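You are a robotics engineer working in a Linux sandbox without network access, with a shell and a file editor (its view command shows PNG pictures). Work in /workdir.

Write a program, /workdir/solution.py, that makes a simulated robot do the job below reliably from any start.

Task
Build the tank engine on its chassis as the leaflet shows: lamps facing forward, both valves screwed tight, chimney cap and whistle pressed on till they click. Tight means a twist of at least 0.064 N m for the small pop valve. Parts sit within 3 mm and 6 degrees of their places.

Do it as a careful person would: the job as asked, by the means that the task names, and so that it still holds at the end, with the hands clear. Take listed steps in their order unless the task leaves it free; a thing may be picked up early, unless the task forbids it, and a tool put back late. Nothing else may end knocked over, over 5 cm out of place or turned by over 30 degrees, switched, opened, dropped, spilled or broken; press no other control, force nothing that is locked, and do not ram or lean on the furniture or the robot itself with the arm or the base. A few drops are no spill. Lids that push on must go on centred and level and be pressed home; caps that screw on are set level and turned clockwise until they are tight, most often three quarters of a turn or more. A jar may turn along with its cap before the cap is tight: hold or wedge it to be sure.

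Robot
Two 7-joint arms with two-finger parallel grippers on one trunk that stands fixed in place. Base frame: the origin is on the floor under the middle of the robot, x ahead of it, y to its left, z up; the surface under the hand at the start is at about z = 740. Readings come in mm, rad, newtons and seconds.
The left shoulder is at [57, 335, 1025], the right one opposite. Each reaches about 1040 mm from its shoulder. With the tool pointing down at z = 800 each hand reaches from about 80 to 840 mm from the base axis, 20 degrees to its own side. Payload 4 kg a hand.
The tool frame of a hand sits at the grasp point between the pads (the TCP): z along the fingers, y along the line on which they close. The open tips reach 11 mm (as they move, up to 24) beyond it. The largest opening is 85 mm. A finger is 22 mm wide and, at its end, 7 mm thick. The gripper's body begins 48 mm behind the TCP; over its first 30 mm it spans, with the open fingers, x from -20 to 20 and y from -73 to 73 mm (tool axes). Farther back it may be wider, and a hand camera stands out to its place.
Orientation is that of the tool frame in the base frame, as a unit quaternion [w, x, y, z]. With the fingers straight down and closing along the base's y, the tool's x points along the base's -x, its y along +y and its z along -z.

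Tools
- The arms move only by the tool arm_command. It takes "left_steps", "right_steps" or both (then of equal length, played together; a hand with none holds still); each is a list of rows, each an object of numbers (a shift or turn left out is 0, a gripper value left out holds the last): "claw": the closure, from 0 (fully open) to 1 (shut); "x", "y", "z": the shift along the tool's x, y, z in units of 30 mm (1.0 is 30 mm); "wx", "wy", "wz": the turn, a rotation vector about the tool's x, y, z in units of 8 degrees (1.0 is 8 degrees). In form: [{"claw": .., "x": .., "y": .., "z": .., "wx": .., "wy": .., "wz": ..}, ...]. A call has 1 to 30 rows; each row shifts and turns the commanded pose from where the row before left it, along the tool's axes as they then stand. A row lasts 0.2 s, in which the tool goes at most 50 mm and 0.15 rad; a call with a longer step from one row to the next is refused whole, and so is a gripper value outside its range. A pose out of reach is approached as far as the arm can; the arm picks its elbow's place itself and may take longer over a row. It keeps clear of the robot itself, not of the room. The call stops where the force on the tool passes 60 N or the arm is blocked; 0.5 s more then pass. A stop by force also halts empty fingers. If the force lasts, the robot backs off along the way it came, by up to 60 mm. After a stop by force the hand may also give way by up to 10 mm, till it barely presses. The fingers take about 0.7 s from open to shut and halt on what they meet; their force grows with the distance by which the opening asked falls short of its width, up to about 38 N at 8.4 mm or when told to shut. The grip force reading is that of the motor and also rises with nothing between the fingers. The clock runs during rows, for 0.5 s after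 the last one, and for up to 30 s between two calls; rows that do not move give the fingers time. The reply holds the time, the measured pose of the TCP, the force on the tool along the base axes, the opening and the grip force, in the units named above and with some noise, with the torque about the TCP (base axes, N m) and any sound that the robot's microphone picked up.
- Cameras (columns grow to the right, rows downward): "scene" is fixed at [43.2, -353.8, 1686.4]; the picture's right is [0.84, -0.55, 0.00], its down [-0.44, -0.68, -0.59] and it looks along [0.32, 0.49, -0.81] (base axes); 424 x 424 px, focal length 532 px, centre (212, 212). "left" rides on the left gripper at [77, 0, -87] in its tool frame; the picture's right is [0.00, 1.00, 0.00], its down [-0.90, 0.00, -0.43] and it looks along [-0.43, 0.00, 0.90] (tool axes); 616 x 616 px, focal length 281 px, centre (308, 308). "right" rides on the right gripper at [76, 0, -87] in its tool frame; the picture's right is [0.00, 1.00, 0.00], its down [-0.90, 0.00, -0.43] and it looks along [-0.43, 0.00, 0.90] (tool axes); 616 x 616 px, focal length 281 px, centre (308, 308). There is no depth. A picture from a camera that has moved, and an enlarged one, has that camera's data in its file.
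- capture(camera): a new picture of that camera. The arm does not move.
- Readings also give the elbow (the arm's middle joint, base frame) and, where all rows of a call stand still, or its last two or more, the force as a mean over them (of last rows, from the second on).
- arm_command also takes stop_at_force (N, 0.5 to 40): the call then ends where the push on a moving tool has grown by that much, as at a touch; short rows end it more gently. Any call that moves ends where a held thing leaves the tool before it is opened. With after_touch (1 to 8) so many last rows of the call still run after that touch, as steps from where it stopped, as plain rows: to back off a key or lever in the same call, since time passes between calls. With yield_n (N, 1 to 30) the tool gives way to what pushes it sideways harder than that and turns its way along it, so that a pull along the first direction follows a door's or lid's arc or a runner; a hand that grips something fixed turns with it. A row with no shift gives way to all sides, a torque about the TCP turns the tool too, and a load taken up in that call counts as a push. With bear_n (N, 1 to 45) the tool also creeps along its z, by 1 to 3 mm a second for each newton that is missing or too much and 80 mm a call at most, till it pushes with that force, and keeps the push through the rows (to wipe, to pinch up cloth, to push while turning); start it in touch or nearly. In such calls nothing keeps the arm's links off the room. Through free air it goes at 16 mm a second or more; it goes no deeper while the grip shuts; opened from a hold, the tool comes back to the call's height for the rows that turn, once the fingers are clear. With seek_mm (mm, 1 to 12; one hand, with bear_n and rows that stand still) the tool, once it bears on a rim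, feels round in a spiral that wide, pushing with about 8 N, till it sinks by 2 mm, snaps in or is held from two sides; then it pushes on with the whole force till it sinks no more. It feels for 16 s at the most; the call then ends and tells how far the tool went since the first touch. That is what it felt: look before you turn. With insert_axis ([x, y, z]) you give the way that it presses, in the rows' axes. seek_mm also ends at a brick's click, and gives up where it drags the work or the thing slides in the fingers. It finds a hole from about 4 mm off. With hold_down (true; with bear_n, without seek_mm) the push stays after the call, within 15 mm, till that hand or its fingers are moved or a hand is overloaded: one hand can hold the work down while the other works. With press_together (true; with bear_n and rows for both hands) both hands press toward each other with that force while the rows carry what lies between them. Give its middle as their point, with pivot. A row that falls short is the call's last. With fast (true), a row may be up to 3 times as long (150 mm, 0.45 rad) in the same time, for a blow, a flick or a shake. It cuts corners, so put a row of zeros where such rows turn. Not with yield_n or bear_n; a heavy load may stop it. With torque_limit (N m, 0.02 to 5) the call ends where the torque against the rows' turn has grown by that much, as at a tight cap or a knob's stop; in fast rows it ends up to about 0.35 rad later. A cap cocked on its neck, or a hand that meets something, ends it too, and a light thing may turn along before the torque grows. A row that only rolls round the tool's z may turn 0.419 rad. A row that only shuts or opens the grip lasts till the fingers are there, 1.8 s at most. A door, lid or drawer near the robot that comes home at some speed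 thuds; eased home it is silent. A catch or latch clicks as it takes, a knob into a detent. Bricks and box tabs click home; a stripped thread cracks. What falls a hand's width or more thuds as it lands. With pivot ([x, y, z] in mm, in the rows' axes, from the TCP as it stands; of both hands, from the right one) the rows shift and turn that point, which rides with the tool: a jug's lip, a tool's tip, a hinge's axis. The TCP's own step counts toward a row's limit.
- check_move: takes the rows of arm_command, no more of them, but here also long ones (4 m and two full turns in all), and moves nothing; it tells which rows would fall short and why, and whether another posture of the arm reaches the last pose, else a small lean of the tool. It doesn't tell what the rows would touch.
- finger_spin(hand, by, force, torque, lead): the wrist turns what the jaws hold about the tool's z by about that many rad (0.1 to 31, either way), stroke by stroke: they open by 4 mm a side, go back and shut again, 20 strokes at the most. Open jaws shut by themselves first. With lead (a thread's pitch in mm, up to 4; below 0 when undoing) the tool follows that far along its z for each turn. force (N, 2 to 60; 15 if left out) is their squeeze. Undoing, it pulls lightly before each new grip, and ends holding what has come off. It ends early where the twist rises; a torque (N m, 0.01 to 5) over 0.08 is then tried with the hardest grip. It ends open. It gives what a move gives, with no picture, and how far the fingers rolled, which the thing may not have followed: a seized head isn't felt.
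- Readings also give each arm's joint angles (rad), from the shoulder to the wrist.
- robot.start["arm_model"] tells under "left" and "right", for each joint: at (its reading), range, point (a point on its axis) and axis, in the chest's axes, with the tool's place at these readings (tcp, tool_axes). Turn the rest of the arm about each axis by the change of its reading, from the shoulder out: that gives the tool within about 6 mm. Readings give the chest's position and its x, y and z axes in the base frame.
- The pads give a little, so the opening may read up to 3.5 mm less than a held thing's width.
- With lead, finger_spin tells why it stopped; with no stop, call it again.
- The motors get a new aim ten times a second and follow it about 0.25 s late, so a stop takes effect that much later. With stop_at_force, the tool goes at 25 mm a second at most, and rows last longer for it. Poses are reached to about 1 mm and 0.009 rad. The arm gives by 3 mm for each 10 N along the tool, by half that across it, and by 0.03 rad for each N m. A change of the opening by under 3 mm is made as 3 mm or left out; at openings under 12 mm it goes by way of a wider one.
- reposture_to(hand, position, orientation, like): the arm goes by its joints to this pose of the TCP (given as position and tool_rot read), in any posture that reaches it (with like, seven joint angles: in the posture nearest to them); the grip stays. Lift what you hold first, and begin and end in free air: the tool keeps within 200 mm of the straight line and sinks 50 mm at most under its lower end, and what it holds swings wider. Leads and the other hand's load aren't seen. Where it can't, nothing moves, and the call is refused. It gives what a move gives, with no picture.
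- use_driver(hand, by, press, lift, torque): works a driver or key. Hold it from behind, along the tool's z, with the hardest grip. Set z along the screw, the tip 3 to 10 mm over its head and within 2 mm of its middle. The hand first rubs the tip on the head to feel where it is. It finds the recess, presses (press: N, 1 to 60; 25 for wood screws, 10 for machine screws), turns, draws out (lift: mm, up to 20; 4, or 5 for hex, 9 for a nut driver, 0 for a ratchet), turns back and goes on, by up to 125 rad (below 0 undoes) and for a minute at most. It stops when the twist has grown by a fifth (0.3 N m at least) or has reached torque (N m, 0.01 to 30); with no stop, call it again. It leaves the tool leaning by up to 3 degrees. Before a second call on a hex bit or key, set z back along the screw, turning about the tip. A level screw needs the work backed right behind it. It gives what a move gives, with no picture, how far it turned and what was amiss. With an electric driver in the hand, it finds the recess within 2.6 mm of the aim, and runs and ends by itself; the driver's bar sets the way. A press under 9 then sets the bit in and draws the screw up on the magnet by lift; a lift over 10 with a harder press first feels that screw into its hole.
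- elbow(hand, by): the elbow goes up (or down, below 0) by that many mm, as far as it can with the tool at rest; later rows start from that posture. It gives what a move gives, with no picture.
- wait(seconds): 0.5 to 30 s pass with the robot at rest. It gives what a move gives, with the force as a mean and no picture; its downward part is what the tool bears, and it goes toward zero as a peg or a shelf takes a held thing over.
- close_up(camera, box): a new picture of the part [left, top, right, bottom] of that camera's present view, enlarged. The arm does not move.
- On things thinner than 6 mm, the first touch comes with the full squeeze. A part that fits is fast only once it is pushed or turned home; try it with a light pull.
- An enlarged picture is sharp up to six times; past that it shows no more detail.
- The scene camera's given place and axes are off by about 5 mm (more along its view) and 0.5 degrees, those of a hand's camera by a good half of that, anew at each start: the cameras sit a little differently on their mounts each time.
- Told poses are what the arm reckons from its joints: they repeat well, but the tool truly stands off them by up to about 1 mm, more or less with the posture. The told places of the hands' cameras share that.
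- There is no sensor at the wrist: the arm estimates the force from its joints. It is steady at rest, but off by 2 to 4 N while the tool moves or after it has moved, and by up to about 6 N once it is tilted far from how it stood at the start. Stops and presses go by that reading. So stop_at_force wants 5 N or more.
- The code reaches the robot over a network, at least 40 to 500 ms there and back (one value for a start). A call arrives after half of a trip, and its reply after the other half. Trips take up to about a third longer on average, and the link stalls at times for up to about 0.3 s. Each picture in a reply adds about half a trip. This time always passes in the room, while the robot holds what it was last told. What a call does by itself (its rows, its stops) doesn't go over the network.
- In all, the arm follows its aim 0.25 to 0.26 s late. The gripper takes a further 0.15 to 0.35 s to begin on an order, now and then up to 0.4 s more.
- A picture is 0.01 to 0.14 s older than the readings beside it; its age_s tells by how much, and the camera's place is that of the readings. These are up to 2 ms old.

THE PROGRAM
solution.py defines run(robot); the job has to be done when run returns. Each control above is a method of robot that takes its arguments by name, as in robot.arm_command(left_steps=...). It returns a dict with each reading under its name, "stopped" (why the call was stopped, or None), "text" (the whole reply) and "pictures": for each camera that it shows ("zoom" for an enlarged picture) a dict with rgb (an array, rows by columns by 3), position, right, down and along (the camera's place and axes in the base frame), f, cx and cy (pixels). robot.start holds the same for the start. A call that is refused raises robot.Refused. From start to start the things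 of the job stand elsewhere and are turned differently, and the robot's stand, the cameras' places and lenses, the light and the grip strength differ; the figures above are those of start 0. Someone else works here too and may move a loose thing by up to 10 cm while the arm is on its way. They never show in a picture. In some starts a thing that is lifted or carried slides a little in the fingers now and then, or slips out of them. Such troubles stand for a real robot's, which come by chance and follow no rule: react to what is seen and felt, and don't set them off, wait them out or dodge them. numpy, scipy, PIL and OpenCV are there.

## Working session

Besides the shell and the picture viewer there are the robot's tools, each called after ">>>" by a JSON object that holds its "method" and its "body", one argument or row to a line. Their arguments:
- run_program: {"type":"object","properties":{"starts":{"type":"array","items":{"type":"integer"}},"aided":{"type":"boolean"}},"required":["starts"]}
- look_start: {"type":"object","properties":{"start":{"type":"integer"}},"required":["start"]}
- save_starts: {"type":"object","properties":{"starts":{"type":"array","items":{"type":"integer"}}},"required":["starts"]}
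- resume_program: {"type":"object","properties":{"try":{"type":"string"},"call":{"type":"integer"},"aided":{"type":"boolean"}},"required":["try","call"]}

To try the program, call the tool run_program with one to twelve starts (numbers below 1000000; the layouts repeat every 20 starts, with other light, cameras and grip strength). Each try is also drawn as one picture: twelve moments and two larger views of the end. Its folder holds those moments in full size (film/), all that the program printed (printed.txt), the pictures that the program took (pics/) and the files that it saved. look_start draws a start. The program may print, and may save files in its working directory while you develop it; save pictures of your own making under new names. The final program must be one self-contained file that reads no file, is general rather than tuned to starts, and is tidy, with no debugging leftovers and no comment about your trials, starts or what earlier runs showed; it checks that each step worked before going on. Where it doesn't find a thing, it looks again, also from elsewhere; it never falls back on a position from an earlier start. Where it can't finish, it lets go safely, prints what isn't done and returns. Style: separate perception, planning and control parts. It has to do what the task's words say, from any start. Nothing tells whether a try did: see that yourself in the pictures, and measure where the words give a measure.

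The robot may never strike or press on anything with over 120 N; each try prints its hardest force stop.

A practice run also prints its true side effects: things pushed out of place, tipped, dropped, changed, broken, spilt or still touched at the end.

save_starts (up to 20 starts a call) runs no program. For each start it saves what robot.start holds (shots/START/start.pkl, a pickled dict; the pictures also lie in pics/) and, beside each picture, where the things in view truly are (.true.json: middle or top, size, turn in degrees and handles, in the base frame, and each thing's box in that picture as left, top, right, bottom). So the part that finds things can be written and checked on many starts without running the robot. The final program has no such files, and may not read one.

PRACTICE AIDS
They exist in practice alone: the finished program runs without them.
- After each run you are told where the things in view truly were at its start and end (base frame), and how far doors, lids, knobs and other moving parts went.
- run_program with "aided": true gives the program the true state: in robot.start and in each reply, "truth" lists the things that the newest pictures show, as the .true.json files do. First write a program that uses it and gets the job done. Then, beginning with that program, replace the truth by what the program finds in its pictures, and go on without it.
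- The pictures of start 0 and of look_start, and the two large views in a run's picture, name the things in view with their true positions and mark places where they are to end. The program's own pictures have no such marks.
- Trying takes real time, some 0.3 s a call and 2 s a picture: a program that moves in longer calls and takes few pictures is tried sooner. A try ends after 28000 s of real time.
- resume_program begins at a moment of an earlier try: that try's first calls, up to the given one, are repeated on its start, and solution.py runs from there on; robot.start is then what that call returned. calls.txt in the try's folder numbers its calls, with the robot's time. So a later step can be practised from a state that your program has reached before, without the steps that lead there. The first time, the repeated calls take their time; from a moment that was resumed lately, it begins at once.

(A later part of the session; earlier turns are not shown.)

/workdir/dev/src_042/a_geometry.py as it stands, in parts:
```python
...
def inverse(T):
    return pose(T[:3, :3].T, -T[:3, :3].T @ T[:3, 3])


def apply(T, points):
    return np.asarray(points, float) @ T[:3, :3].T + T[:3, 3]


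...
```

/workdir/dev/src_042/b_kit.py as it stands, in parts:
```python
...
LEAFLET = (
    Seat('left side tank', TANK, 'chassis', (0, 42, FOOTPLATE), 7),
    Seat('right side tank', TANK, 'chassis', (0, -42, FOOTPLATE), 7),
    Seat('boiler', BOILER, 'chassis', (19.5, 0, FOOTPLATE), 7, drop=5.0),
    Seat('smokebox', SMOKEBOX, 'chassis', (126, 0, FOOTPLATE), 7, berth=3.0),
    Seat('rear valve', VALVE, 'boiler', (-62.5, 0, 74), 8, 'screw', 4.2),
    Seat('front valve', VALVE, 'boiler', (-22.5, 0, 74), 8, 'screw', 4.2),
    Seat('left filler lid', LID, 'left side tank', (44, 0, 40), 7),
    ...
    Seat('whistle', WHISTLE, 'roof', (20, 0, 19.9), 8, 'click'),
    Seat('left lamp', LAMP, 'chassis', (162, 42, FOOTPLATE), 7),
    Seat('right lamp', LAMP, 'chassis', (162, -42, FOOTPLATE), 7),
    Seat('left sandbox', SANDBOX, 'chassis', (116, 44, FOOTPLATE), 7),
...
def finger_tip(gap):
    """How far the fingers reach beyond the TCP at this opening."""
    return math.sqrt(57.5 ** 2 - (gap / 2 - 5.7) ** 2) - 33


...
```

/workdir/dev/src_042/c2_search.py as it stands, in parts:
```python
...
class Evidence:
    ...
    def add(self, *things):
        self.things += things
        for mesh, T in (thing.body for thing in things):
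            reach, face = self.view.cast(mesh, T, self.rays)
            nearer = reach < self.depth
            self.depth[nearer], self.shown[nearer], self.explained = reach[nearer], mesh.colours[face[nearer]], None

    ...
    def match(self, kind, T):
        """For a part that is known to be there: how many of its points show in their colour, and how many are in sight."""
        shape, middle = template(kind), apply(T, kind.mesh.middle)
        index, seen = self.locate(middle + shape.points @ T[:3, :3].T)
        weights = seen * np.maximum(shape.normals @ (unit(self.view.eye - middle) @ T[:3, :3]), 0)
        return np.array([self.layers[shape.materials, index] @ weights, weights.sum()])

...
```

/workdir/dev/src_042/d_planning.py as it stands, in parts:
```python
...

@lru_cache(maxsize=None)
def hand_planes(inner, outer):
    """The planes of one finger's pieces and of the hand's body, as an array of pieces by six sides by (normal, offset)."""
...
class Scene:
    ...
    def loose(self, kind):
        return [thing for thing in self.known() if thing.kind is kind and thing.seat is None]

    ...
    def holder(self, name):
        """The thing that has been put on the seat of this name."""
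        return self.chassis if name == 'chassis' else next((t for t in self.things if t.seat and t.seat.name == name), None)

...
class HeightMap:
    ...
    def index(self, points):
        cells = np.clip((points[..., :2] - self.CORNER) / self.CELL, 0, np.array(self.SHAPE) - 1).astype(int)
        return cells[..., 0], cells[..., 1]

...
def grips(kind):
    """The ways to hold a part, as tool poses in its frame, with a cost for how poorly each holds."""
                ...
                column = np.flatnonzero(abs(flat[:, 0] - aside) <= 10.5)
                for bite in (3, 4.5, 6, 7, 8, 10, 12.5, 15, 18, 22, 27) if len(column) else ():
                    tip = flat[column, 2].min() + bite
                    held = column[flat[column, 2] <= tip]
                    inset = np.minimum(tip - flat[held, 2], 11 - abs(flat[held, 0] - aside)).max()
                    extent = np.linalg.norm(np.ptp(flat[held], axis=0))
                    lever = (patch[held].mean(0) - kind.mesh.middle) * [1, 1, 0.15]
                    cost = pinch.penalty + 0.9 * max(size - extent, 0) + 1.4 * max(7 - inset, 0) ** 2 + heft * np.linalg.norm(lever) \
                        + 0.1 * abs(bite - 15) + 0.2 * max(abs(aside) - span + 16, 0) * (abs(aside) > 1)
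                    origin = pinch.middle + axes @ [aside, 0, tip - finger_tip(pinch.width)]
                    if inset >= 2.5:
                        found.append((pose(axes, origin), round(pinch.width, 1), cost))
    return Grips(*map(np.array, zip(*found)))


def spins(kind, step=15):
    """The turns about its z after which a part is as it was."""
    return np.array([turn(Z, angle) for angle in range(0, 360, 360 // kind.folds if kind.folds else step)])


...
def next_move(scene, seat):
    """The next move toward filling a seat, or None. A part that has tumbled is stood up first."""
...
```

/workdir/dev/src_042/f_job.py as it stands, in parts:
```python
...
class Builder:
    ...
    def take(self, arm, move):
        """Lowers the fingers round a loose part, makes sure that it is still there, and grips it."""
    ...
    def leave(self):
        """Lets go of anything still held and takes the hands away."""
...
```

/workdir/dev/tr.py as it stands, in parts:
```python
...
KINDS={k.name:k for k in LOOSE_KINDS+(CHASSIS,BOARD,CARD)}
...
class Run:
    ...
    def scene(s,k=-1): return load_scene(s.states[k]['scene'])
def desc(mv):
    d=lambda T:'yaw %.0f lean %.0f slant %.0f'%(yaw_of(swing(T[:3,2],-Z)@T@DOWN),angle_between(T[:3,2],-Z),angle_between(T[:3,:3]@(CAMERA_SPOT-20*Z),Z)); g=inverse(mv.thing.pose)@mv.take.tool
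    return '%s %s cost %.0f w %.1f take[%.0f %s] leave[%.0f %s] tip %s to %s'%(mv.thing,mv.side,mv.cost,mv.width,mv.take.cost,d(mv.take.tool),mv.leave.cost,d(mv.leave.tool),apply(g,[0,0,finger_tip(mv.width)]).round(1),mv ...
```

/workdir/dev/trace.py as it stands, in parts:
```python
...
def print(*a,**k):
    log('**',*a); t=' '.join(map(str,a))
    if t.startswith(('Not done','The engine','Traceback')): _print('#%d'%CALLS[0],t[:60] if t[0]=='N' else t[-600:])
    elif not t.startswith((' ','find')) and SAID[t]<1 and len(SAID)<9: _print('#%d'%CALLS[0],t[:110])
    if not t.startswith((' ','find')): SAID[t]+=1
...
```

```bash
cd /workdir && cat > /tmp/vg.py <<'EOF'
import re,glob,math
rows=[]
for f in sorted(glob.glob('/workdir/runs/0[234][0-9]_*/trace.txt')):
    if int(f.split('/')[-2][:3])<28: continue
    L=open(f).read().split('\n')
    for i,l in enumerate(L):
        m=re.match(r'  plan valve (\w+) cost (\d+) w ([\d.]+) take\[(\d+) p([\d.]+) yaw (-?\d+) lean (\d+)\] leave\[.*lean (\d+)\] tip \[(.*?)\]',l)
        if not m: continue
        last=None; conf=None
        for l2 in L[i+1:i+30]:
            if l2.startswith(('  plan','**','==')): break
            c=re.match(r'  fit\[\d+\] confirm valve \[\d+\] at \[(.*?)\]',l2)
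            if c: conf=[float(x) for x in c[1].split()]
            a=re.match(r'   #\d+ arm_ \w n(\d+) (.*?)t\d+ \[(.*?)\] F \[(.*?)\] q.* g ([\d.]+) ([\d.]+)',l2)
            if a:
                z=float(a[3].split()[2]); g=float(a[5])
                if last and g<19 and last[1]>19:
                    lean=int(m[7]); tip=[float(x) for x in m[9].split()]
                    rows.append((lean,tip[0],tip[2],last[0],z-last[0],a[4].split()[2],g,conf and conf[2],f.split('/')[-2],m[1][0],m[3])); break
                last=(z,g)
import collections
for r in sorted(rows):
    if r[6]<15.3 or r[4]>1.5: print('lean %d tip %.1f %.1f z %.1f rise %.1f Fz %s gap %.1f valve z %s %s %s w%s'%r)
print(len(rows))
c=collections.defaultdict(list)
for r in rows: c[(r[0],r[1],r[2])].append(r)
for k in sorted(c): print(k,len(c[k]),'bad',sum(r[6]<12 for r in c[k]),'flat',sum(12<=r[6]<15.3 for r in c[k]),'zrel',sorted(round(r[3]-r[7],1) for r in c[k] if r[7])[::max(1,len(c[k])//6)])
EOF
python /tmp/vg.py
```

```text
lean 5 tip 2.6 19.6 z 777.0 rise 1.9 Fz 3 gap 15.2 valve z 755.9 042_start77 r w16.2
lean 6 tip 2.6 19.6 z 777.8 rise 1.3 Fz 3 gap 14.8 valve z 755.8 042_start99 r w16.2
lean 15 tip 2.8 9.0 z 777.5 rise 5.1 Fz 8 gap 9.4 valve z 756.2 042_start82 l w16.2
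lean 15 tip 2.8 19.0 z 777.2 rise 3.4 Fz 7 gap 11.9 valve z 755.9 038_start58 r w16.2
lean 15 tip 3.5 21.6 z 776.6 rise 3.0 Fz 7 gap 11.9 valve z 756.2 038_start58 r w16.2
lean 30 tip -1.3 11.7 z 778.4 rise 6.0 Fz 9 gap 7.7 valve z 755.9 038_start70 l w16.2
lean 30 tip -1.3 11.7 z 778.6 rise 5.1 Fz 6 gap 7.9 valve z 756.1 042_start60 r w16.2
lean 30 tip -1.3 11.7 z 779.0 rise 4.4 Fz 10 gap 8.4 valve z 756.0 038_start70 l w16.2
lean 30 tip -1.3 11.7 z 779.1 rise 3.8 Fz 5 gap 9.9 valve z 756.1 042_start90 l w16.2
lean 30 tip 0.0 14.0 z 777.1 rise 4.3 Fz 8 gap 10.1 valve z 755.9 038_start70 l w16.2
lean 45 tip -3.0 12.7 z 776.6 rise 1.7 Fz 7 gap 10.3 valve z 756.0 029_start101 l w16.2
153
(0, 3.5, 19.6) 1 bad 0 flat 0 zrel [17.2]
(0, 4.3, 19.6) 1 bad 0 flat 0 zrel [20.7]
(0, 4.5, 11.2) 4 bad 0 flat 0 zrel [19.1, 19.8, 20.3, 20.4]
(0, 4.5, 14.0) 2 bad 0 flat 0 zrel [20.0, 20.6]
(0, 4.5, 16.8) 1 bad 0 flat 0 zrel [20.5]
(0, 4.5, 19.6) 22 bad 0 flat 0 zrel [19.2, 19.6, 19.8, 20.0, 20.1, 20.2, 20.4, 21.1]
(0, 5.8, 19.6) 1 bad 0 flat 0 zrel [18.0]
(0, 6.0, 16.8) 1 bad 0 flat 0 zrel [18.6]
(0, 6.0, 19.6) 35 bad 0 flat 0 zrel [17.7, 18.2, 18.6, 18.6, 18.8, 18.9, 19.1]
(1, 4.5, 19.6) 4 bad 0 flat 0 zrel [19.6, 19.6, 19.8, 19.9]
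(1, 6.0, 19.6) 3 bad 0 flat 0 zrel [18.8, 18.9, 19.0]
(2, 4.5, 19.6) 1 bad 0 flat 0 zrel [20.0]
(3, 4.3, 19.6) 1 bad 0 flat 0 zrel [19.6]
(4, 2.6, 19.6) 1 bad 0 flat 0 zrel [21.3]
(4, 3.9, 19.6) 1 bad 0 flat 0 zrel [20.8]
(5, 2.6, 19.6) 1 bad 0 flat 1 zrel [21.1]
(6, 2.6, 19.6) 1 bad 0 flat 1 zrel [22.0]
(15, 2.1, 17.4) 1 bad 0 flat 0 zrel [21.1]
(15, 2.8, 9.0) 2 bad 1 flat 0 zrel [20.6, 21.3]
(15, 2.8, 14.8) 1 bad 0 flat 0 zrel [20.9]
(15, 2.8, 19.0) 11 bad 1 flat 0 zrel [19.8, 20.1, 20.5, 20.7, 20.7, 20.8, 20.9, 20.9, 20.9, 21.1, 21.3]
(15, 3.5, 21.6) 5 bad 1 flat 0 zrel [19.1, 19.7, 20.1, 20.4, 20.4]
(15, 4.3, 18.6) 1 bad 0 flat 0 zrel [19.6]
(30, -1.3, 11.7) 6 bad 4 flat 0 zrel [22.5, 22.5, 22.8, 22.8, 23.0, 23.0]
(30, -1.0, 5.5) 2 bad 0 flat 0 zrel [22.2, 22.2]
(30, -0.0, 7.9) 2 bad 0 flat 0 zrel [21.1, 22.0]
(30, 0.0, 14.0) 1 bad 1 flat 0 zrel [21.2]
(30, -0.0, 20.1) 4 bad 0 flat 0 zrel [20.8, 21.0, 21.1, 22.0]
(45, -3.1, 8.4) 3 bad 0 flat 0 zrel [19.8, 20.0, 20.3]
(45, -3.0, 12.7) 4 bad 1 flat 0 zrel [20.1, 20.4, 20.6, 21.1]
(45, -2.4, 7.7) 4 bad 0 flat 0 zrel [19.5, 19.6, 19.9, 19.9]
(45, -2.4, 20.3) 1 bad 0 flat 0 zrel [19.2]
(45, -2.0, 11.7) 8 bad 0 flat 0 zrel [18.4, 19.0, 19.4, 19.5, 19.6, 19.7, 19.9, 19.9]
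(45, -2.0, 16.3) 1 bad 0 flat 0 zrel [19.6]
(60, -5.8, 7.5) 2 bad 0 flat 0 zrel [18.1, 18.2]
(60, -5.1, 11.9) 1 bad 0 flat 0 zrel [17.2]
(60, -4.4, 10.6) 1 bad 0 flat 0 zrel [16.2]
(60, -4.4, 11.9) 1 bad 0 flat 0 zrel [17.3]
(60, -3.9, 9.7) 7 bad 0 flat 0 zrel [16.0, 16.0, 16.1, 16.3, 16.3, 16.4, 16.4]
(60, -3.7, 9.7) 1 bad 0 flat 0 zrel [16.6]
(60, -3.3, 9.7) 1 bad 0 flat 0 zrel [16.1]
(60, -2.7, 9.7) 1 bad 0 flat 0 zrel [16.8]
```

```bash
cd /workdir && cat > /tmp/ins.py <<'EOF'
exec(open('/workdir/dev/tr.py').read())
import re,collections
# inset of each planned grip, with its outcome
def inset_of(kind,tipv,width):
    G=grips(kind); tips=np.array([apply(T,[0,0,finger_tip(w)]) for T,w in zip(G.poses,G.widths)]) if kind not in TIPS else TIPS[kind]
    TIPS[kind]=tips
    m=np.flatnonzero((np.abs(tips-tipv).max(1)<0.08)&(abs(G.widths-width)<.1))
    out=[]
    for i in m:
        best=0
        for p in kind.pinches:
            if abs(p.width-width)>.1: continue
            half=np.array(p.half,float)*(1-np.eye(3)[p.axis]); ticks=[np.linspace(-h,h,int(min(h*1.4,40))*2+1) for h in half]
            patch=np.stack(np.meshgrid(*ticks),-1).reshape(-1,3)+p.middle; loc=apply(inverse(G.poses[i]),patch)
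            best=max(best,np.minimum(finger_tip(width)-loc[:,2],11-abs(loc[:,0])).max())
        out.append(best)
    return out
TIPS={}; stat=collections.defaultdict(collections.Counter)
for f in sorted(glob.glob('/workdir/runs/0[34][0-9]_*/trace.txt')):
    if int(f.split('/')[-2][:3])<36: continue
    L=open(f).read().split('\n')
    for i,l in enumerate(L):
        m=re.match(r'  plan (.*) (left|right) cost (\d+) w ([\d.]+) take.* tip \[(.*?)\]',l)
        if not m: continue
        ins=inset_of(KINDS[m[1]],np.array([float(x) for x in m[5].split()]),float(m[4]))
        res='ok'
        for l2 in L[i+1:]:
            if l2.startswith('=='): break
            if l2.startswith('** ') and not l2.startswith(('**  ','** find')): res='noclose' if 'did not close' in l2 else 'slip' if 'slipped' in l2 else 'shift' if 'shifted' in l2 or 'does not go' in l2 else 'ok'; break
        stat[(m[1],min(round(max(ins)),7) if ins else -1)][res]+=1
for k in sorted(stat): print(k,dict(stat[k]))
EOF
python /tmp/ins.py
```

```text
('boiler', 6) {'ok': 4}
('boiler', 7) {'ok': 43}
('bunker', 7) {'ok': 45}
('cab', 7) {'ok': 47, 'slip': 2}
('chimney', -1) {'ok': 11}
('chimney', 7) {'ok': 34}
('chimney cap', -1) {'slip': 1, 'ok': 16}
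('chimney cap', 6) {'ok': 9}
('chimney cap', 7) {'ok': 26, 'slip': 1}
('coal', 7) {'ok': 44, 'slip': 2}
('dome cover', -1) {'ok': 4}
('dome cover', 7) {'ok': 48}
('filler lid', -1) {'ok': 28}
('filler lid', 6) {'ok': 2}
('filler lid', 7) {'ok': 60}
('lamp', 3) {'ok': 6}
('lamp', 4) {'ok': 2}
('lamp', 5) {'ok': 2}
('lamp', 6) {'ok': 12}
('lamp', 7) {'ok': 82}
('roof', 6) {'ok': 3, 'slip': 1}
('roof', 7) {'ok': 44}
('sandbox', 3) {'ok': 2}
('sandbox', 6) {'ok': 4, 'slip': 1}
('sandbox', 7) {'ok': 94, 'slip': 7}
('side tank', 6) {'ok': 2}
('side tank', 7) {'ok': 98, 'slip': 4}
('smokebox', 6) {'ok': 1}
('smokebox', 7) {'ok': 46, 'slip': 1}
('valve', -1) {'ok': 9}
('valve', 3) {'ok': 29, 'slip': 3, 'noclose': 7}
('valve', 4) {'ok': 58, 'shift': 1}
('valve', 6) {'slip': 1, 'ok': 43, 'shift': 6, 'noclose': 1}
('whistle', -1) {'ok': 2}
('whistle', 3) {'ok': 18, 'slip': 1}
('whistle', 4) {'ok': 34}
('whistle', 5) {'ok': 1}
('whistle', 6) {'ok': 7}
('whistle', 7) {'ok': 3}
```

```bash
cd /workdir && cat > /tmp/ins2.py <<'EOF'
exec(open('/workdir/dev/tr.py').read())
src=open('/workdir/src/d_planning.py').read()
a=src.index('@lru_cache(maxsize=None)\ndef grips'); b=src.index('def spins')
old=grips
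exec(src[a:b].replace("+ 0.1 * abs(bite - 15)","+ 30 * max(4 - inset, 0) + 0.1 * abs(bite - 15)")); new=grips
seats={s.name:s for s in LEAFLET}
part=int(sys.argv[1])
for d in sorted(glob.glob('/workdir/runs/04[12]_*'))[part::4]:
    r=Run(d); done=set()
    for k,st in enumerate(r.states):
        if st['name'] in ('rear valve','front valve','whistle','left lamp','right lamp') and st['name'] not in done:
            done.add(st['name']); sc=r.scene(k); seat=seats[st['name']]
            if sc.holder(seat.name) or not sc.loose(seat.kind): continue
            grips=old; m0=next_move(sc,seat); grips=new; m1=next_move(sc,seat)
            if m0 and m1 and np.allclose(m0.take.tool,m1.take.tool) and np.allclose(m0.leave.tool,m1.leave.tool): continue
            f=lambda m:m and re.sub(r'\[[^]]*\] (left|right)',r' \1',desc(m),1).replace('slant','s')
            print(d[-11:],st['name'],'\n    ',f(m0),'\n    ',f(m1),flush=True)
EOF
sed -i '1i import re' /tmp/ins2.py; nproc; for i in 0 1 2 3; do OMP_NUM_THREADS=1 python /tmp/ins2.py $i > /tmp/ins2_$i.txt 2>&1 & done; wait; cat /tmp/ins2_?.txt | cut -c1-170
```

```text
2
/tmp/ins2.py:17: DeprecationWarning: 'count' is passed as positional argument
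  f=lambda m:m and re.sub(r'\[[^]]*\] (left|right)',r' \1',desc(m),1).replace('slant','s')
041_start41 front valve 
     valve right cost 73 w 16.2 take[23 yaw 35 lean 15 s 51] leave[23 yaw -165 lean 75 s 39] tip [ 2.8 -0.  19. ] to [465. 203. 917.] 
     valve right cost 77 w 16.2 take[23 yaw 35 lean 0 s 36] leave[42 yaw -165 lean 90 s 54] tip [ 4.5 -0.  19.6] to [465. 203. 917.]
041_start41 whistle 
     whistle right cost 60 w 12.6 take[8 yaw -116 lean 15 s 51] leave[24 yaw -60 lean 75 s 39] tip [ 1.7 -0.  15.8] to [465. 273. 935.] 
     whistle right cost 67 w 12.6 take[17 yaw -116 lean 0 s 36] leave[28 yaw -150 lean 90 s 54] tip [ 4.5 -0.  26.4] to [465. 273. 935.]
041_start41 left lamp 
     lamp right cost 13 w 14.0 take[7 yaw -47 lean 15 s 51] leave[2 yaw -135 lean 15 s 51] tip [-7.9 -0.   5.8] to [534. -62. 761.] 
     lamp right cost 43 w 14.0 take[22 yaw 128 lean 45 s 9] leave[15 yaw -90 lean 45 s 9] tip [ 2.   0.  15.5] to [508.  37. 834.]
041_start41 right lamp 
     lamp right cost 65 w 14.0 take[26 yaw 128 lean 45 s 9] leave[24 yaw -90 lean 45 s 9] tip [8.  0.  9.5] to [424.  36. 834.] 
     lamp right cost 48 w 14.0 take[22 yaw 128 lean 45 s 9] leave[25 yaw -90 lean 45 s 9] tip [ 2.6  0.  12.1] to [424.  36. 834.]
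041_start51 whistle 
     whistle left cost 22 w 26.0 take[2 yaw 3 lean 0 s 36] leave[2 yaw 90 lean 0 s 36] tip [ 4.5  3.2 13. ] to [ 374. -126.  755.] 
     whistle left cost 23 w 26.0 take[3 yaw -177 lean 0 s 36] leave[2 yaw 90 lean 0 s 36] tip [ 4.5  3.2 13. ] to [ 374. -126.  755.]
041_start51 right lamp 
     lamp left cost 43 w 16.0 take[2 yaw 77 lean 15 s 51] leave[5 yaw 0 lean 15 s 51] tip [ 1.  -0.8 14. ] to [424. -14. 834.] 
     lamp left cost 3 w 14.0 take[2 yaw 167 lean 0 s 36] leave[0 yaw 90 lean 0 s 36] tip [-5.  0.  4.] to [ 374. -106.  761.]
041_start76 front valve 
     valve left cost 84 w 16.2 take[24 yaw 55 lean 45 s 9] leave[35 yaw 75 lean 45 s 81] tip [-3.1  0.   8.4] to [465. 254. 917.] 
     valve left cost 90 w 16.2 take[27 yaw 55 lean 45 s 9] leave[38 yaw 75 lean 45 s 81] tip [-2.4 -0.   7.7] to [465. 254. 917.]
041_start76 whistle 
     whistle right cost 39 w 12.6 take[17 yaw -144 lean 18 s 26] leave[6 yaw 0 lean 15 s 51] tip [ 1.6  0.9 11.5] to [482. -62. 755.] 
     whistle right cost 41 w 12.6 take[21 yaw -144 lean 18 s 26] leave[8 yaw 0 lean 15 s 51] tip [2.2 1.2 9.1] to [482. -62. 755.]
042_start60 front valve 
     valve left cost 67 w 33.0 take[25 yaw 168 lean 0 s 36] leave[1 yaw 135 lean 0 s 36] tip [ 3.5  9.  16.5] to [ 278. -122.  756.] 
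     valve left cost 97 w 33.0 take[26 yaw -12 lean 0 s 36] leave[1 yaw 45 lean 0 s 36] tip [ 2.   9.  16.5] to [ 274. -126.  756.]
042_start60 whistle 
     whistle right cost 89 w 12.6 take[19 yaw 101 lean 0 s 36] leave[36 yaw -152 lean 90 s 54] tip [ 3.  -0.  23.9] to [384. 310. 935.] 
     whistle right cost 89 w 12.6 take[34 yaw 101 lean 0 s 36] leave[35 yaw -152 lean 90 s 54] tip [ 4.5 -0.  23.9] to [384. 310. 935.]
042_start82 front valve 
     valve left cost 40 w 16.2 take[7 yaw 172 lean 15 s 51] leave[6 yaw 90 lean 15 s 51] tip [ 2.8 -0.   9. ] to [498. 170. 756.] 
     valve left cost 42 w 16.2 take[26 yaw 172 lean 15 s 51] leave[6 yaw 90 lean 15 s 51] tip [ 2.8 -0.  14.8] to [498. 170. 756.]
042_start82 whistle 
     whistle right cost 19 w 12.6 take[2 yaw -40 lean 0 s 36] leave[3 yaw -45 lean 0 s 36] tip [4.5 0.  3.3] to [462. -58. 755.] 
     whistle right cost 19 w 12.6 take[2 yaw -40 lean 0 s 36] leave[3 yaw 180 lean 0 s 36] tip [4.5 0.  3.3] to [470. -66. 755.]
042_start90 rear valve 
     valve right cost 66 w 16.2 take[25 yaw -26 lean 45 s 81] leave[9 yaw -120 lean 45 s 9] tip [-3.  -0.  12.7] to [364. 143. 917.] 
     valve right cost 74 w 16.2 take[27 yaw -26 lean 45 s 81] leave[23 yaw -30 lean 45 s 9] tip [-2.4  0.   7.7] to [364. 143. 917.]
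042_start90 front valve 
     valve left cost 88 w 16.2 take[17 yaw 78 lean 30 s 66] leave[41 yaw 15 lean 60 s 24] tip [-1.3 -0.  11.7] to [364. 103. 917.] 
     valve left cost 102 w 16.2 take[33 yaw 78 lean 30 s 66] leave[44 yaw 15 lean 60 s 24] tip [-0. -0. 11.] to [364. 103. 917.]
042_start90 whistle 
     whistle right cost 71 w 12.6 take[32 yaw 172 lean 60 s 24] leave[12 yaw 135 lean 30 s 66] tip [-4.3 -0.  13.3] to [364. 173. 935.] 
     whistle right cost 73 w 12.6 take[35 yaw 172 lean 60 s 24] leave[19 yaw 105 lean 30 s 66] tip [-3.8 -0.   7.2] to [364. 173. 935.]
/tmp/ins2.py:17: DeprecationWarning: 'count' is passed as positional argument
  f=lambda m:m and re.sub(r'\[[^]]*\] (left|right)',r' \1',desc(m),1).replace('slant','s')
041_start52 right lamp 
     lamp left cost 45 w 16.0 take[3 yaw 162 lean 15 s 51] leave[4 yaw -0 lean 15 s 51] tip [ 1.  -6.3 12.6] to [473.  37. 834.] 
     lamp left cost 3 w 14.0 take[1 yaw 72 lean 0 s 36] leave[2 yaw 0 lean 0 s 36] tip [0. 0. 4.] to [482. -58. 761.]
042_start75 rear valve 
     valve right cost 81 w 16.2 take[14 yaw -26 lean 30 s 66] leave[39 yaw -165 lean 60 s 24] tip [-1.  -0.   5.5] to [414. 243. 917.] 
     valve right cost 82 w 16.2 take[15 yaw -26 lean 0 s 36] leave[56 yaw -165 lean 90 s 54] tip [ 4.5 -0.  16.8] to [414. 243. 917.]
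042_start75 whistle 
     whistle right cost 63 w 12.6 take[23 yaw -32 lean 60 s 24] leave[12 yaw 120 lean 30 s 66] tip [-4.3 -0.  13.3] to [414. 273. 935.] 
     whistle right cost 65 w 12.6 take[9 yaw 148 lean 15 s 51] leave[44 yaw -60 lean 75 s 39] tip [ 2.5 -0.  12.9] to [414. 273. 935.]
042_start83 front valve 
     valve left cost 50 w 33.0 take[9 yaw -173 lean 0 s 36] leave[0 yaw 90 lean 0 s 36] tip [ 3.5 -9.  16.5] to [ 410. -106.  756.] 
     valve left cost 80 w 33.0 take[9 yaw -173 lean 0 s 36] leave[1 yaw 135 lean 0 s 36] tip [ 2.  -9.  16.5] to [ 414. -110.  756.]
042_start83 right lamp 
     lamp left cost 33 w 14.0 take[24 yaw -153 lean 15 s 51] leave[3 yaw 90 lean 15 s 51] tip [ 9.1  0.  10.2] to [423.  86. 834.] 
     lamp left cost 28 w 14.0 take[23 yaw -153 lean 15 s 51] leave[4 yaw 90 lean 15 s 51] tip [ 3.8  0.  12.6] to [423.  86. 834.]
042_start93 whistle 
     whistle right cost 87 w 12.6 take[18 yaw -89 lean 4 s 36] leave[35 yaw -150 lean 90 s 54] tip [ 3.  -0.  23.9] to [466. 224. 935.] 
     whistle right cost 29 w 26.0 take[4 yaw 1 lean 4 s 31] leave[2 yaw -0 lean 0 s 36] tip [ 3. -0. 13.] to [ 370. -126.  755.]
/tmp/ins2.py:17: DeprecationWarning: 'count' is passed as positional argument
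  f=lambda m:m and re.sub(r'\[[^]]*\] (left|right)',r' \1',desc(m),1).replace('slant','s')
041_start47 front valve 
     valve left cost 45 w 33.0 take[3 yaw 156 lean 0 s 36] leave[2 yaw -0 lean 0 s 36] tip [ 2.   9.  16.5] to [ 338. -158.  756.] 
     valve left cost 53 w 33.0 take[26 yaw 156 lean 0 s 36] leave[1 yaw 180 lean 0 s 36] tip [ 3.5  6.  16.5] to [586. 254. 756.]
041_start53 rear valve 
     valve right cost 57 w 16.2 take[7 yaw 35 lean 15 s 51] leave[21 yaw -60 lean 75 s 39] tip [ 3.5 -0.  21.6] to [466. 193. 917.] 
     valve left cost 59 w 16.2 take[24 yaw 35 lean 45 s 81] leave[13 yaw 75 lean 45 s 9] tip [-2.  -0.  11.7] to [466. 193. 917.]
041_start53 front valve 
     valve right cost 25 w 33.0 take[4 yaw 119 lean 0 s 36] leave[2 yaw -90 lean 0 s 36] tip [ 5.   6.  16.5] to [ 454. -214.  756.] 
     valve right cost 25 w 33.0 take[4 yaw 119 lean 0 s 36] leave[2 yaw 180 lean 0 s 36] tip [ 5.   6.  16.5] to [ 454. -210.  756.]
041_start53 whistle 
     whistle right cost 77 w 12.6 take[25 yaw -89 lean 15 s 51] leave[23 yaw -135 lean 75 s 39] tip [ 1.7  0.  15.8] to [465. 223. 935.] 
     whistle right cost 79 w 12.6 take[23 yaw -88 lean 3 s 36] leave[35 yaw -150 lean 90 s 54] tip [ 4.5  0.  23.9] to [465. 223. 935.]
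041_start78 whistle 
     whistle right cost 58 w 12.6 take[17 yaw -53 lean 0 s 36] leave[1 yaw -45 lean 0 s 36] tip [ 3. -0. -7.] to [450. -62. 755.] 
     whistle right cost 89 w 12.6 take[17 yaw -53 lean 0 s 36] leave[1 yaw 180 lean 0 s 36] tip [ 3. -0. -7.] to [450. -58. 755.]
041_start78 right lamp 
     lamp left cost 44 w 16.0 take[3 yaw 52 lean 15 s 51] leave[4 yaw -0 lean 15 s 51] tip [ 1.  -6.3 12.6] to [373.  36. 834.] 
     lamp left cost 4 w 14.0 take[2 yaw 142 lean 0 s 36] leave[0 yaw 135 lean 0 s 36] tip [-5.  -0.   6.5] to [554. 162. 761.]
042_start77 whistle 
     whistle right cost 33 w 26.0 take[10 yaw -89 lean 0 s 36] leave[3 yaw -45 lean 0 s 36] tip [ 4.5 -6.3 13. ] to [ 554. -162.  755.] 
     whistle right cost 31 w 26.0 take[10 yaw -89 lean 0 s 36] leave[2 yaw -135 lean 0 s 36] tip [ 4.5 -6.3 13. ] to [ 554. -162.  755.]
042_start77 right lamp 
     lamp left cost 43 w 16.0 take[3 yaw 20 lean 15 s 51] leave[4 yaw -0 lean 15 s 51] tip [ 1.  -3.5 13.3] to [471.  37. 834.] 
     lamp right cost 68 w 16.0 take[14 yaw -160 lean 45 s 9] leave[29 yaw 180 lean 45 s 9] tip [ 1.  -5.4  9.3] to [471.  37. 834.]
042_start86 whistle 
     whistle right cost 62 w 12.6 take[6 yaw -136 lean 15 s 51] leave[28 yaw -60 lean 75 s 39] tip [ 1.7 -0.  15.8] to [415. 223. 935.] 
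     whistle right cost 68 w 12.6 take[6 yaw -136 lean 0 s 36] leave[39 yaw -150 lean 90 s 54] tip [ 4.5  0.  26.4] to [415. 223. 935.]
/tmp/ins2.py:17: DeprecationWarning: 'count' is passed as positional argument
  f=lambda m:m and re.sub(r'\[[^]]*\] (left|right)',r' \1',desc(m),1).replace('slant','s')
041_start48 whistle 
     whistle right cost 59 w 12.6 take[7 yaw -81 lean 15 s 51] leave[24 yaw -60 lean 75 s 39] tip [ 1.7 -0.  15.8] to [464. 224. 935.] 
     whistle right cost 60 w 12.6 take[5 yaw -81 lean 0 s 36] leave[35 yaw -150 lean 90 s 54] tip [ 4.5  0.  23.9] to [464. 224. 935.]
041_start75 rear valve 
     valve right cost 81 w 16.2 take[14 yaw -26 lean 30 s 66] leave[39 yaw -165 lean 60 s 24] tip [-1.  -0.   5.5] to [414. 243. 917.] 
     valve right cost 82 w 16.2 take[15 yaw -26 lean 0 s 36] leave[56 yaw -165 lean 90 s 54] tip [ 4.5 -0.  16.8] to [414. 243. 917.]
041_start75 whistle 
     whistle right cost 63 w 12.6 take[23 yaw -33 lean 60 s 24] leave[12 yaw 120 lean 30 s 66] tip [-4.3  0.  13.3] to [414. 273. 935.] 
     whistle right cost 63 w 12.6 take[25 yaw -33 lean 60 s 24] leave[19 yaw 105 lean 30 s 66] tip [-3.8  0.   7.2] to [414. 273. 935.]
041_start79 front valve 
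     valve left cost 48 w 16.2 take[16 yaw 154 lean 30 s 66] leave[13 yaw 45 lean 30 s 66] tip [-0.  -0.  20.1] to [494. -62. 756.] 
     valve left cost 48 w 16.2 take[16 yaw 154 lean 30 s 66] leave[14 yaw 45 lean 30 s 66] tip [ 0.3 -0.  23.3] to [494. -62. 756.]
042_start81 front valve 
     valve right cost 72 w 16.2 take[22 yaw 36 lean 15 s 51] leave[23 yaw -165 lean 75 s 39] tip [ 2.8 -0.  19. ] to [465. 202. 917.] 
     valve right cost 76 w 16.2 take[21 yaw 36 lean 0 s 36] leave[42 yaw -165 lean 90 s 54] tip [ 4.5  0.  19.6] to [465. 202. 917.]
042_start81 whistle 
     whistle right cost 67 w 12.6 take[12 yaw -116 lean 15 s 51] leave[27 yaw -60 lean 75 s 39] tip [ 1.7 -0.  15.8] to [465. 272. 935.] 
     whistle right cost 73 w 12.6 take[22 yaw -116 lean 0 s 36] leave[28 yaw -150 lean 90 s 54] tip [ 4.5 -0.  26.4] to [465. 272. 935.]
042_start81 left lamp 
     lamp right cost 45 w 14.0 take[22 yaw 128 lean 45 s 9] leave[16 yaw -90 lean 45 s 9] tip [ 0.   0.  17.5] to [507.  37. 834.] 
     lamp right cost 39 w 14.0 take[22 yaw 128 lean 45 s 9] leave[15 yaw -90 lean 45 s 9] tip [ 0.6  0.  14.1] to [507.  37. 834.]
042_start81 right lamp 
     lamp left cost 44 w 16.0 take[3 yaw 43 lean 15 s 51] leave[4 yaw -0 lean 15 s 51] tip [ 1.  -6.3 12.6] to [423.  37. 834.] 
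     lamp right cost 14 w 14.0 take[6 yaw -47 lean 15 s 51] leave[2 yaw -135 lean 15 s 51] tip [-4.1  0.  13.6] to [530. -62. 761.]
042_start89 right lamp 
     lamp left cost 30 w 14.0 take[23 yaw 167 lean 15 s 51] leave[3 yaw 90 lean 15 s 51] tip [ 4.1  0.  13.6] to [471.  87. 834.] 
     lamp left cost 30 w 14.0 take[23 yaw 167 lean 15 s 51] leave[6 yaw 90 lean 15 s 51] tip [ 3.5  0.  11.6] to [471.  87. 834.]
042_start99 rear valve 
     valve left cost 86 w 16.2 take[39 yaw 71 lean 60 s 24] leave[14 yaw 90 lean 30 s 66] tip [-5.8 -0.   7.5] to [466. 243. 917.] 
     valve left cost 22 w 33.0 take[3 yaw 161 lean 0 s 36] leave[2 yaw 135 lean 0 s 36] tip [ 5.  -0.  16.5] to [502. -58. 756.]
042_start99 front valve 
     valve left cost 47 w 16.2 take[16 yaw 154 lean 30 s 66] leave[13 yaw 45 lean 30 s 66] tip [-0.  -0.  20.1] to [502. -58. 756.] 
     valve left cost 48 w 16.2 take[15 yaw 154 lean 30 s 66] leave[14 yaw 45 lean 30 s 66] tip [ 0.3  0.  23.3] to [502. -58. 756.]
```

```bash
cd /workdir && for f in $(grep -l "valve slipped" runs/0{36,38,40,41,42}_*/trace.txt); do echo "=== $f"; grep -B16 "valve slipped" $f | grep -E "plan|slipped|arm_" | tail -6 | cut -c1-190; done
```

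```text
=== runs/036_start25/trace.txt
   #259 arm_ r n8 stop=8.0 t528 [610.1 -27.5 788.3] F [2 0 2] q g 40.8 0.0  
   #260 arm_ r n2 stop=8.0 t530 [610.0 -26.9 780.5] F [0 0 2] q g 40.8 0.1  
   #261 arm_ r n2 stop=8.0 t531 [609.4 -26.2 774.7] F [0 0 2] q g 40.8 0.1  
   #263 arm_ r n1  t533 [609.4 -26.2 775.0] F [0 0 2] q g 29.9 21.6  
   #265 arm_ r n25  t535 [607.4 -29.6 852.3] F [0 -1 1] q[0.4 0.9 -0.3 1.0 0.3 1.2 -0.6] g 21.1 0.0 row 6: the held thing left the tool 
** front valve: the valve slipped out of the fingers
=== runs/038_start58/trace.txt
   #343 arm_ r n8 stop=8.0 t745 [390.2 -19.8 790.4] F [-0 -1 1] q g 24.8 0.1  
   #344 arm_ r n3 stop=8.0 t746 [390.0 -19.9 781.8] F [0 -3 0] q g 24.8 0.0  
   #345 arm_ r n2 stop=8.0 t748 [390.6 -20.4 776.6] F [-0 -2 -1] q g 24.8 0.0  
   #347 arm_ r n1  t751 [390.4 -20.4 779.6] F [-2 -4 7] q g 11.9 18.5  
   #349 arm_ r n30  t753 [390.3 -20.2 820.7] F [1 -2 0] q[-0.0 0.9 -1.1 2.0 1.2 0.7 2.4] g 4.8 0.1 row 3: the held thing left the tool 
** front valve: the valve slipped out of the fingers
=== runs/042_start99/trace.txt
   #261 arm_ l n14 stop=8.0 t401 [572.7 29.1 788.1] F [1 -1 3] q g 24.8 0.0  
   #262 arm_ l n3 stop=8.0 t402 [573.4 29.2 780.1] F [1 1 3] q g 24.8 0.0  
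   #263 arm_ l n2 stop=8.0 t403 [573.4 28.8 774.1] F [2 1 2] q g 24.8 0.0  
   #265 arm_ l n1  t405 [573.2 28.6 774.0] F [2 1 2] q g 15.9 23.6  
   #267 arm_ l n17  t406 [573.0 29.0 850.2] F [0 2 -1] q[-0.4 1.6 -1.5 1.2 0.6 1.1 1.4] g 5.6 0.1 row 4: the held thing left the tool 
** rear valve: the valve slipped out of the fingers
```

```bash
cd /workdir && grep -n "find\[" runs/042_start99/trace.txt | cut -c1-260; grep -n "chimney cap" runs/042_start99/trace.txt | grep -v "find\[" | cut -c1-170 | head -40; echo; grep -n -B22 -A4 "met something on its way down" runs/042_start81/trace.txt | cut -c1-200
```

```text
16:find[0] views [0, 2] of 1 NOT [] leads [] 2s
139:** find[1] views [11, 22] of 21 NOT ['chimney cap', 'lamp'] leads [('lamp', '[369 157 761]', 0.74), ('chimney cap', '[388 -211 752]', 0.56), ('chimney cap', '[388 -211 749]', 0.56)] 42s
145:find[2] views [23, 25] of 1 NOT [] leads [] 2s
175:** find[3] views [26, 28] of 1 NOT ['chimney cap'] leads [('chimney cap', '[388 -211 748]', 0.54), ('chimney cap', '[388 -211 749]', 0.54), ('chimney cap', '[388 -211 747]', 0.52)] 4s
353:** find[4] views [29, 40] of 1 NOT ['chimney cap'] leads [('chimney cap', '[388 -214 750]', np.float64(0.56)), ('chimney cap', '[387 -213 750]', np.float64(0.53)), ('chimney cap', '[387 -213 750]', np.float64(0.52))] 14s
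378:find[5] views [41, 43] of 1 NOT [] leads [] 4s
558:find[6] views [63, 65] of 1 NOT [] leads [] 2s
942:find[7] views [120, 122] of 1 NOT [] leads [] 2s
92:  fit[48] tilted_fit chimney cap [11] at [390.2 -207.6 746.7] d [-0.3 2.3 -0.6] [17.3 2.6 8.5] sup 0.29 n265 
93:  fit[49] tilted_fit chimney cap [11] at [387.3 -208.4 743.7] d [-0.7 1.9 0.5] [11.0 6.3 5.5] sup 0.25 n255 
94:  fit[50] tilted_fit chimney cap [11] at [386.4 -211.4 738.0] d [0.2 2.2 -1.0] [17.1 12.2 -0.1] sup 0.29 n258 
95:  fit[51] tilted_fit chimney cap [11] at [386.7 -208.1 745.6] d [0.2 3.4 3.0] [18.9 3.8 -3.0] sup 0.34 n252 
96:  fit[52] tilted_fit chimney cap [11] at [392.5 -209.0 752.0] d [2.1 -1.0 -0.3] [-3.5 -4.8 -1.6] sup 0.28 n262 
97:  read chimney cap [386.7 -208.1 745.6] yaw 150 tilt 39 s0.31 g0.55 m0.59 
98:  read chimney cap [390.2 -207.6 746.7] yaw 156 tilt 36 s0.27 g0.54 m0.54 
118:  fit[64] tilted_fit chimney cap [11] at [389.0 -207.9 744.7] d [-0.2 1.8 0.8] [10.0 4.3 5.7] sup 0.26 n257 
119:  fit[65] tilted_fit chimney cap [11] at [391.3 -212.4 745.2] d [2.0 -0.4 0.0] [-2.0 -5.9 0.7] sup 0.24 n271 
120:  fit[66] tilted_fit chimney cap [11] at [386.0 -208.8 746.7] d [1.0 0.0 -0.2] [1.3 -2.7 -1.5] sup 0.34 n257 
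121:  fit[67] tilted_fit chimney cap [11] at [392.0 -209.0 750.0] d [1.5 0.2 -0.6] [5.8 -0.8 3.3] sup 0.27 n261 
122:  fit[68] tilted_fit chimney cap [11] at [386.3 -211.7 737.7] d [-0.6 4.4 -1.3] [16.3 12.8 -0.1] sup 0.30 n264 
123:  fit[69] tilted_fit chimney cap [11] at [386.4 -209.1 743.7] d [0.1 2.6 1.1] [6.7 2.5 -0.8] sup 0.34 n245 
124:  fit[70] tilted_fit chimney cap [11] at [399.3 -213.6 743.1] d [0.3 1.0 -0.4] [1.7 -0.7 -0.0] sup 0.11 n259 
125:  fit[71] tilted_fit chimney cap [11] at [385.5 -210.3 751.7] d [-0.2 -1.3 -0.4] [0.4 3.3 -1.5] sup 0.27 n287 
126:  fit[72] tilted_fit chimney cap [11] at [384.7 -213.5 745.6] d [-0.3 -1.0 -1.3] [2.2 7.0 -3.6] sup 0.17 n265 
127:  read chimney cap [386.0 -208.8 746.7] yaw -60 tilt 27 s0.31 g0.49 m0.56 
128:  read chimney cap [386.4 -209.1 743.7] yaw 157 tilt 28 s0.31 g0.49 m0.56 
153:  fit[82] tilted_fit chimney cap [26, 27, 28] at [388.8 -212.9 740.2] d [-1.0 0.8 -2.6] [-1.3 9.9 -3.0] sup 0.31 n1030 
154:  fit[83] tilted_fit chimney cap [26, 27, 28] at [387.0 -207.7 743.1] d [-0.6 1.4 -0.7] [7.9 7.1 3.4] sup 0.30 n1059 
155:  fit[84] tilted_fit chimney cap [26, 27, 28] at [386.3 -209.5 740.9] d [-2.8 5.2 1.9] [19.8 15.2 -0.0] sup 0.32 n1012 
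156:  fit[85] tilted_fit chimney cap [26, 28, 27] at [384.8 -213.9 744.3] d [0.1 -1.4 -2.9] [-1.6 6.4 -1.5] sup 0.26 n1034 
157:  read chimney cap [387.0 -207.7 743.1] yaw -33 tilt 38 s0.28 g0.51 m0.54 
158:  read chimney cap [388.8 -212.9 740.2] yaw 141 tilt 17 s0.29 g0.48 m0.53 
159:  read chimney cap [386.3 -209.5 740.9] yaw -43 tilt 25 s0.30 g0.47 m0.53 
160:  fit[86] tilted_fit chimney cap [26, 27, 28] at [389.9 -207.8 744.0] d [-1.3 3.0 -0.8] [15.9 6.7 11.9] sup 0.30 n1052 
161:  fit[87] tilted_fit chimney cap [26, 27, 28] at [384.0 -212.1 743.1] d [-0.7 1.8 -1.6] [3.9 5.7 -3.9] sup 0.26 n1042 
162:  fit[88] tilted_fit chimney cap [26, 27, 28] at [388.5 -213.5 740.3] d [-0.8 1.6 -4.4] [13.0 7.0 -1.3] sup 0.32 n1043 
163:  fit[89] tilted_fit chimney cap [26, 27, 28] at [386.2 -210.0 740.8] d [-1.4 3.5 1.8] [13.6 14.7 -0.0] sup 0.30 n1048 
164:  fit[90] tilted_fit chimney cap [26, 28, 27] at [386.6 -207.6 743.5] d [0.9 0.5 -1.1] [5.2 5.7 3.1] sup 0.30 n1069 
165:  fit[91] tilted_fit chimney cap [27, 26, 28] at [400.6 -212.4 741.0] d [1.1 0.2 -2.8] [-2.4 -1.8 1.1] sup 0.14 n983 
166:  fit[92] tilted_fit chimney cap [27, 26, 28] at [398.4 -207.1 744.0] d [-1.3 0.4 -1.9] [-1.3 -1.6 -0.5] sup 0.17 n1044 
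167:  fit[93] tilted_fit chimney cap [28, 26, 27] at [386.4 -208.6 744.6] d [0.2 0.4 -2.9] [10.7 6.0 0.3] sup 0.31 n1048 
168:  read chimney cap [386.6 -207.6 743.5] yaw 140 tilt 40 s0.28 g0.52 m0.54 
169:  fit[94] tilted_fit chimney cap [26, 27, 28] at [386.6 -214.6 751.7] d [0.6 0.3 -1.5] [1.0 2.1 2.1] sup 0.25 n1041 
170:  fit[95] tilted_fit chimney cap [26, 27, 28] at [387.6 -214.5 754.6] d [1.0 0.1 -0.2] [-0.3 9.2 7.3] sup 0.28 n1060 
171:  read chimney cap [389.9 -207.8 744.0] yaw 178 tilt 41 s0.28 g0.52 m0.54 
172:  read chimney cap [386.2 -210.0 740.8] yaw -28 tilt 20 s0.28 g0.48 m0.52 
173:  read chimney cap [388.5 -213.5 740.3] yaw 79 tilt 20 s0.30 g0.43 m0.52 
174:  read chimney cap [386.4 -208.6 744.6] yaw 147 tilt 24 s0.29 g0.44 m0.51 

441-  read cab [620.9 377.6 748.8] yaw -0 tilt 0 s0.84 g0.25 m0.96 
442-  fit[310] tilted_fit cab [41] at [631.7 379.3 746.3] d [0.6 -1.9 -3.9] [0.7 -2.3 -4.5] sup 0.23 n353 
443-  fit[311] tilted_fit cab [41] at [643.2 375.6 747.5] d [11.5 -3.8 -2.0] [1.4 -9.8 0.2] sup 0.23 n366 
444-  fit[312] tilted_fit cab [41] at [602.2 457.1 752.5] d [7.8 -7.1 2.4] [0.2 -7.2 7.7] sup 0.37 n247 
445-  fit[313] tilted_fit cab [41] at [607.0 449.0 763.6] d [4.8 -8.1 7.6] [1.9 -7.0 0.4] sup 0.36 n240 
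446-  fit[314] confirm cab [41] at [620.9 377.6 748.8] d [0.0 0.0 -0.1] [-0.0 -0.0 0.0] sup 0.78 n399 
447-   #171 arm_ l n1  t307 [619.8 377.0 887.8] F [0 -0 0] q g 65.4 0.0  
448-   #172 arm_ l n8 stop=8.0 t309 [620.7 377.5 855.5] F [-1 -2 -0] q g 65.4 0.1  
449-   #173 arm_ l n2 stop=8.0 t310 [620.5 377.2 847.5] F [-0 -0 0] q g 65.4 0.0  
450-   #174 arm_ l n2 stop=8.0 t311 [620.5 377.4 841.8] F [-0 -0 -1] q g 65.4 0.1  
451-  fine cab s0.79 g0.31 m0.94
452-  fit[315] tilted_fit cab [42] at [622.1 447.7 751.1] d [0.1 8.4 2.1] [6.5 2.1 -3.7] sup 0.23 n210 
453-  fit[316] tilted_fit cab [42] at [592.6 454.1 745.9] d [-5.7 9.5 -3.1] [3.2 5.3 -2.7] sup 0.22 n152 
454-  fit[317] tilted_fit cab [42] at [584.8 443.0 760.1] d [-7.9 -11.1 5.5] [-4.5 5.3 -9.7] sup 0.26 n206 
455-  fit[318] tilted_fit cab [42] at [608.0 357.6 754.8] d [6.2 3.1 5.7] [5.2 -10.7 -7.4] sup 0.42 n391 
456-  fit[319] tilted_fit cab [42] at [604.6 357.3 760.1] d [-3.4 -0.4 -1.5] [1.0 2.0 -4.5] sup 0.33 n366 
457-  fit[320] tilted_fit cab [42] at [644.5 446.9 748.5] d [6.1 5.3 -3.4] [2.9 -4.1 -0.4] sup 0.25 n219 
458-  fit[321] confirm cab [42] at [620.8 377.9 748.8] d [-0.0 0.0 -0.0] [-0.0 0.0 0.0] sup 0.73 n395 
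459-   #176 arm_ l n1  t313 [621.6 378.2 842.4] F [0 -1 1] q g 55.9 32.1  
460-   #178 arm_ l n20  t318 [598.4 382.0 937.4] F [-1 0 -0] q[-0.1 0.6 -0.1 1.3 0.0 1.2 0.1] g 55.9 31.5  
461-   #179 arm_ l n17 stop=8.0 t322 [598.1 382.1 868.1] F [1 0 -1] q g 55.9 32.1 row 17: TOUCH 
462-   #180 arm_ l n3 stop=14.0 t324 [598.9 382.1 867.2] F [0 -1 -2] q g 55.9 32.3 row 3: TOUCH 
463:** right side tank: the left hand met something on its way down
464-   #182 arm_ l n20  t328 [620.4 376.7 937.3] F [-0 -1 -1] q[-0.3 0.7 -0.4 1.2 0.3 1.3 1.4] g 55.9 31.8  
465-   #183 arm_ l n17 stop=8.0 t332 [619.9 377.7 856.1] F [-1 -1 -2] q g 55.9 31.2  
466-  fit[322] fitted cab [43] at [620.1 377.6 763.0] d [-0.2 -1.1 -0.1] [-0.9 0.5 0.4] sup 0.32 n387 
467-  fit[323] fitted cab [43] at [619.9 381.1 759.0] d [-0.4 2.4 -4.1] [2.1 0.1 -0.2] sup 0.73 n388 
```

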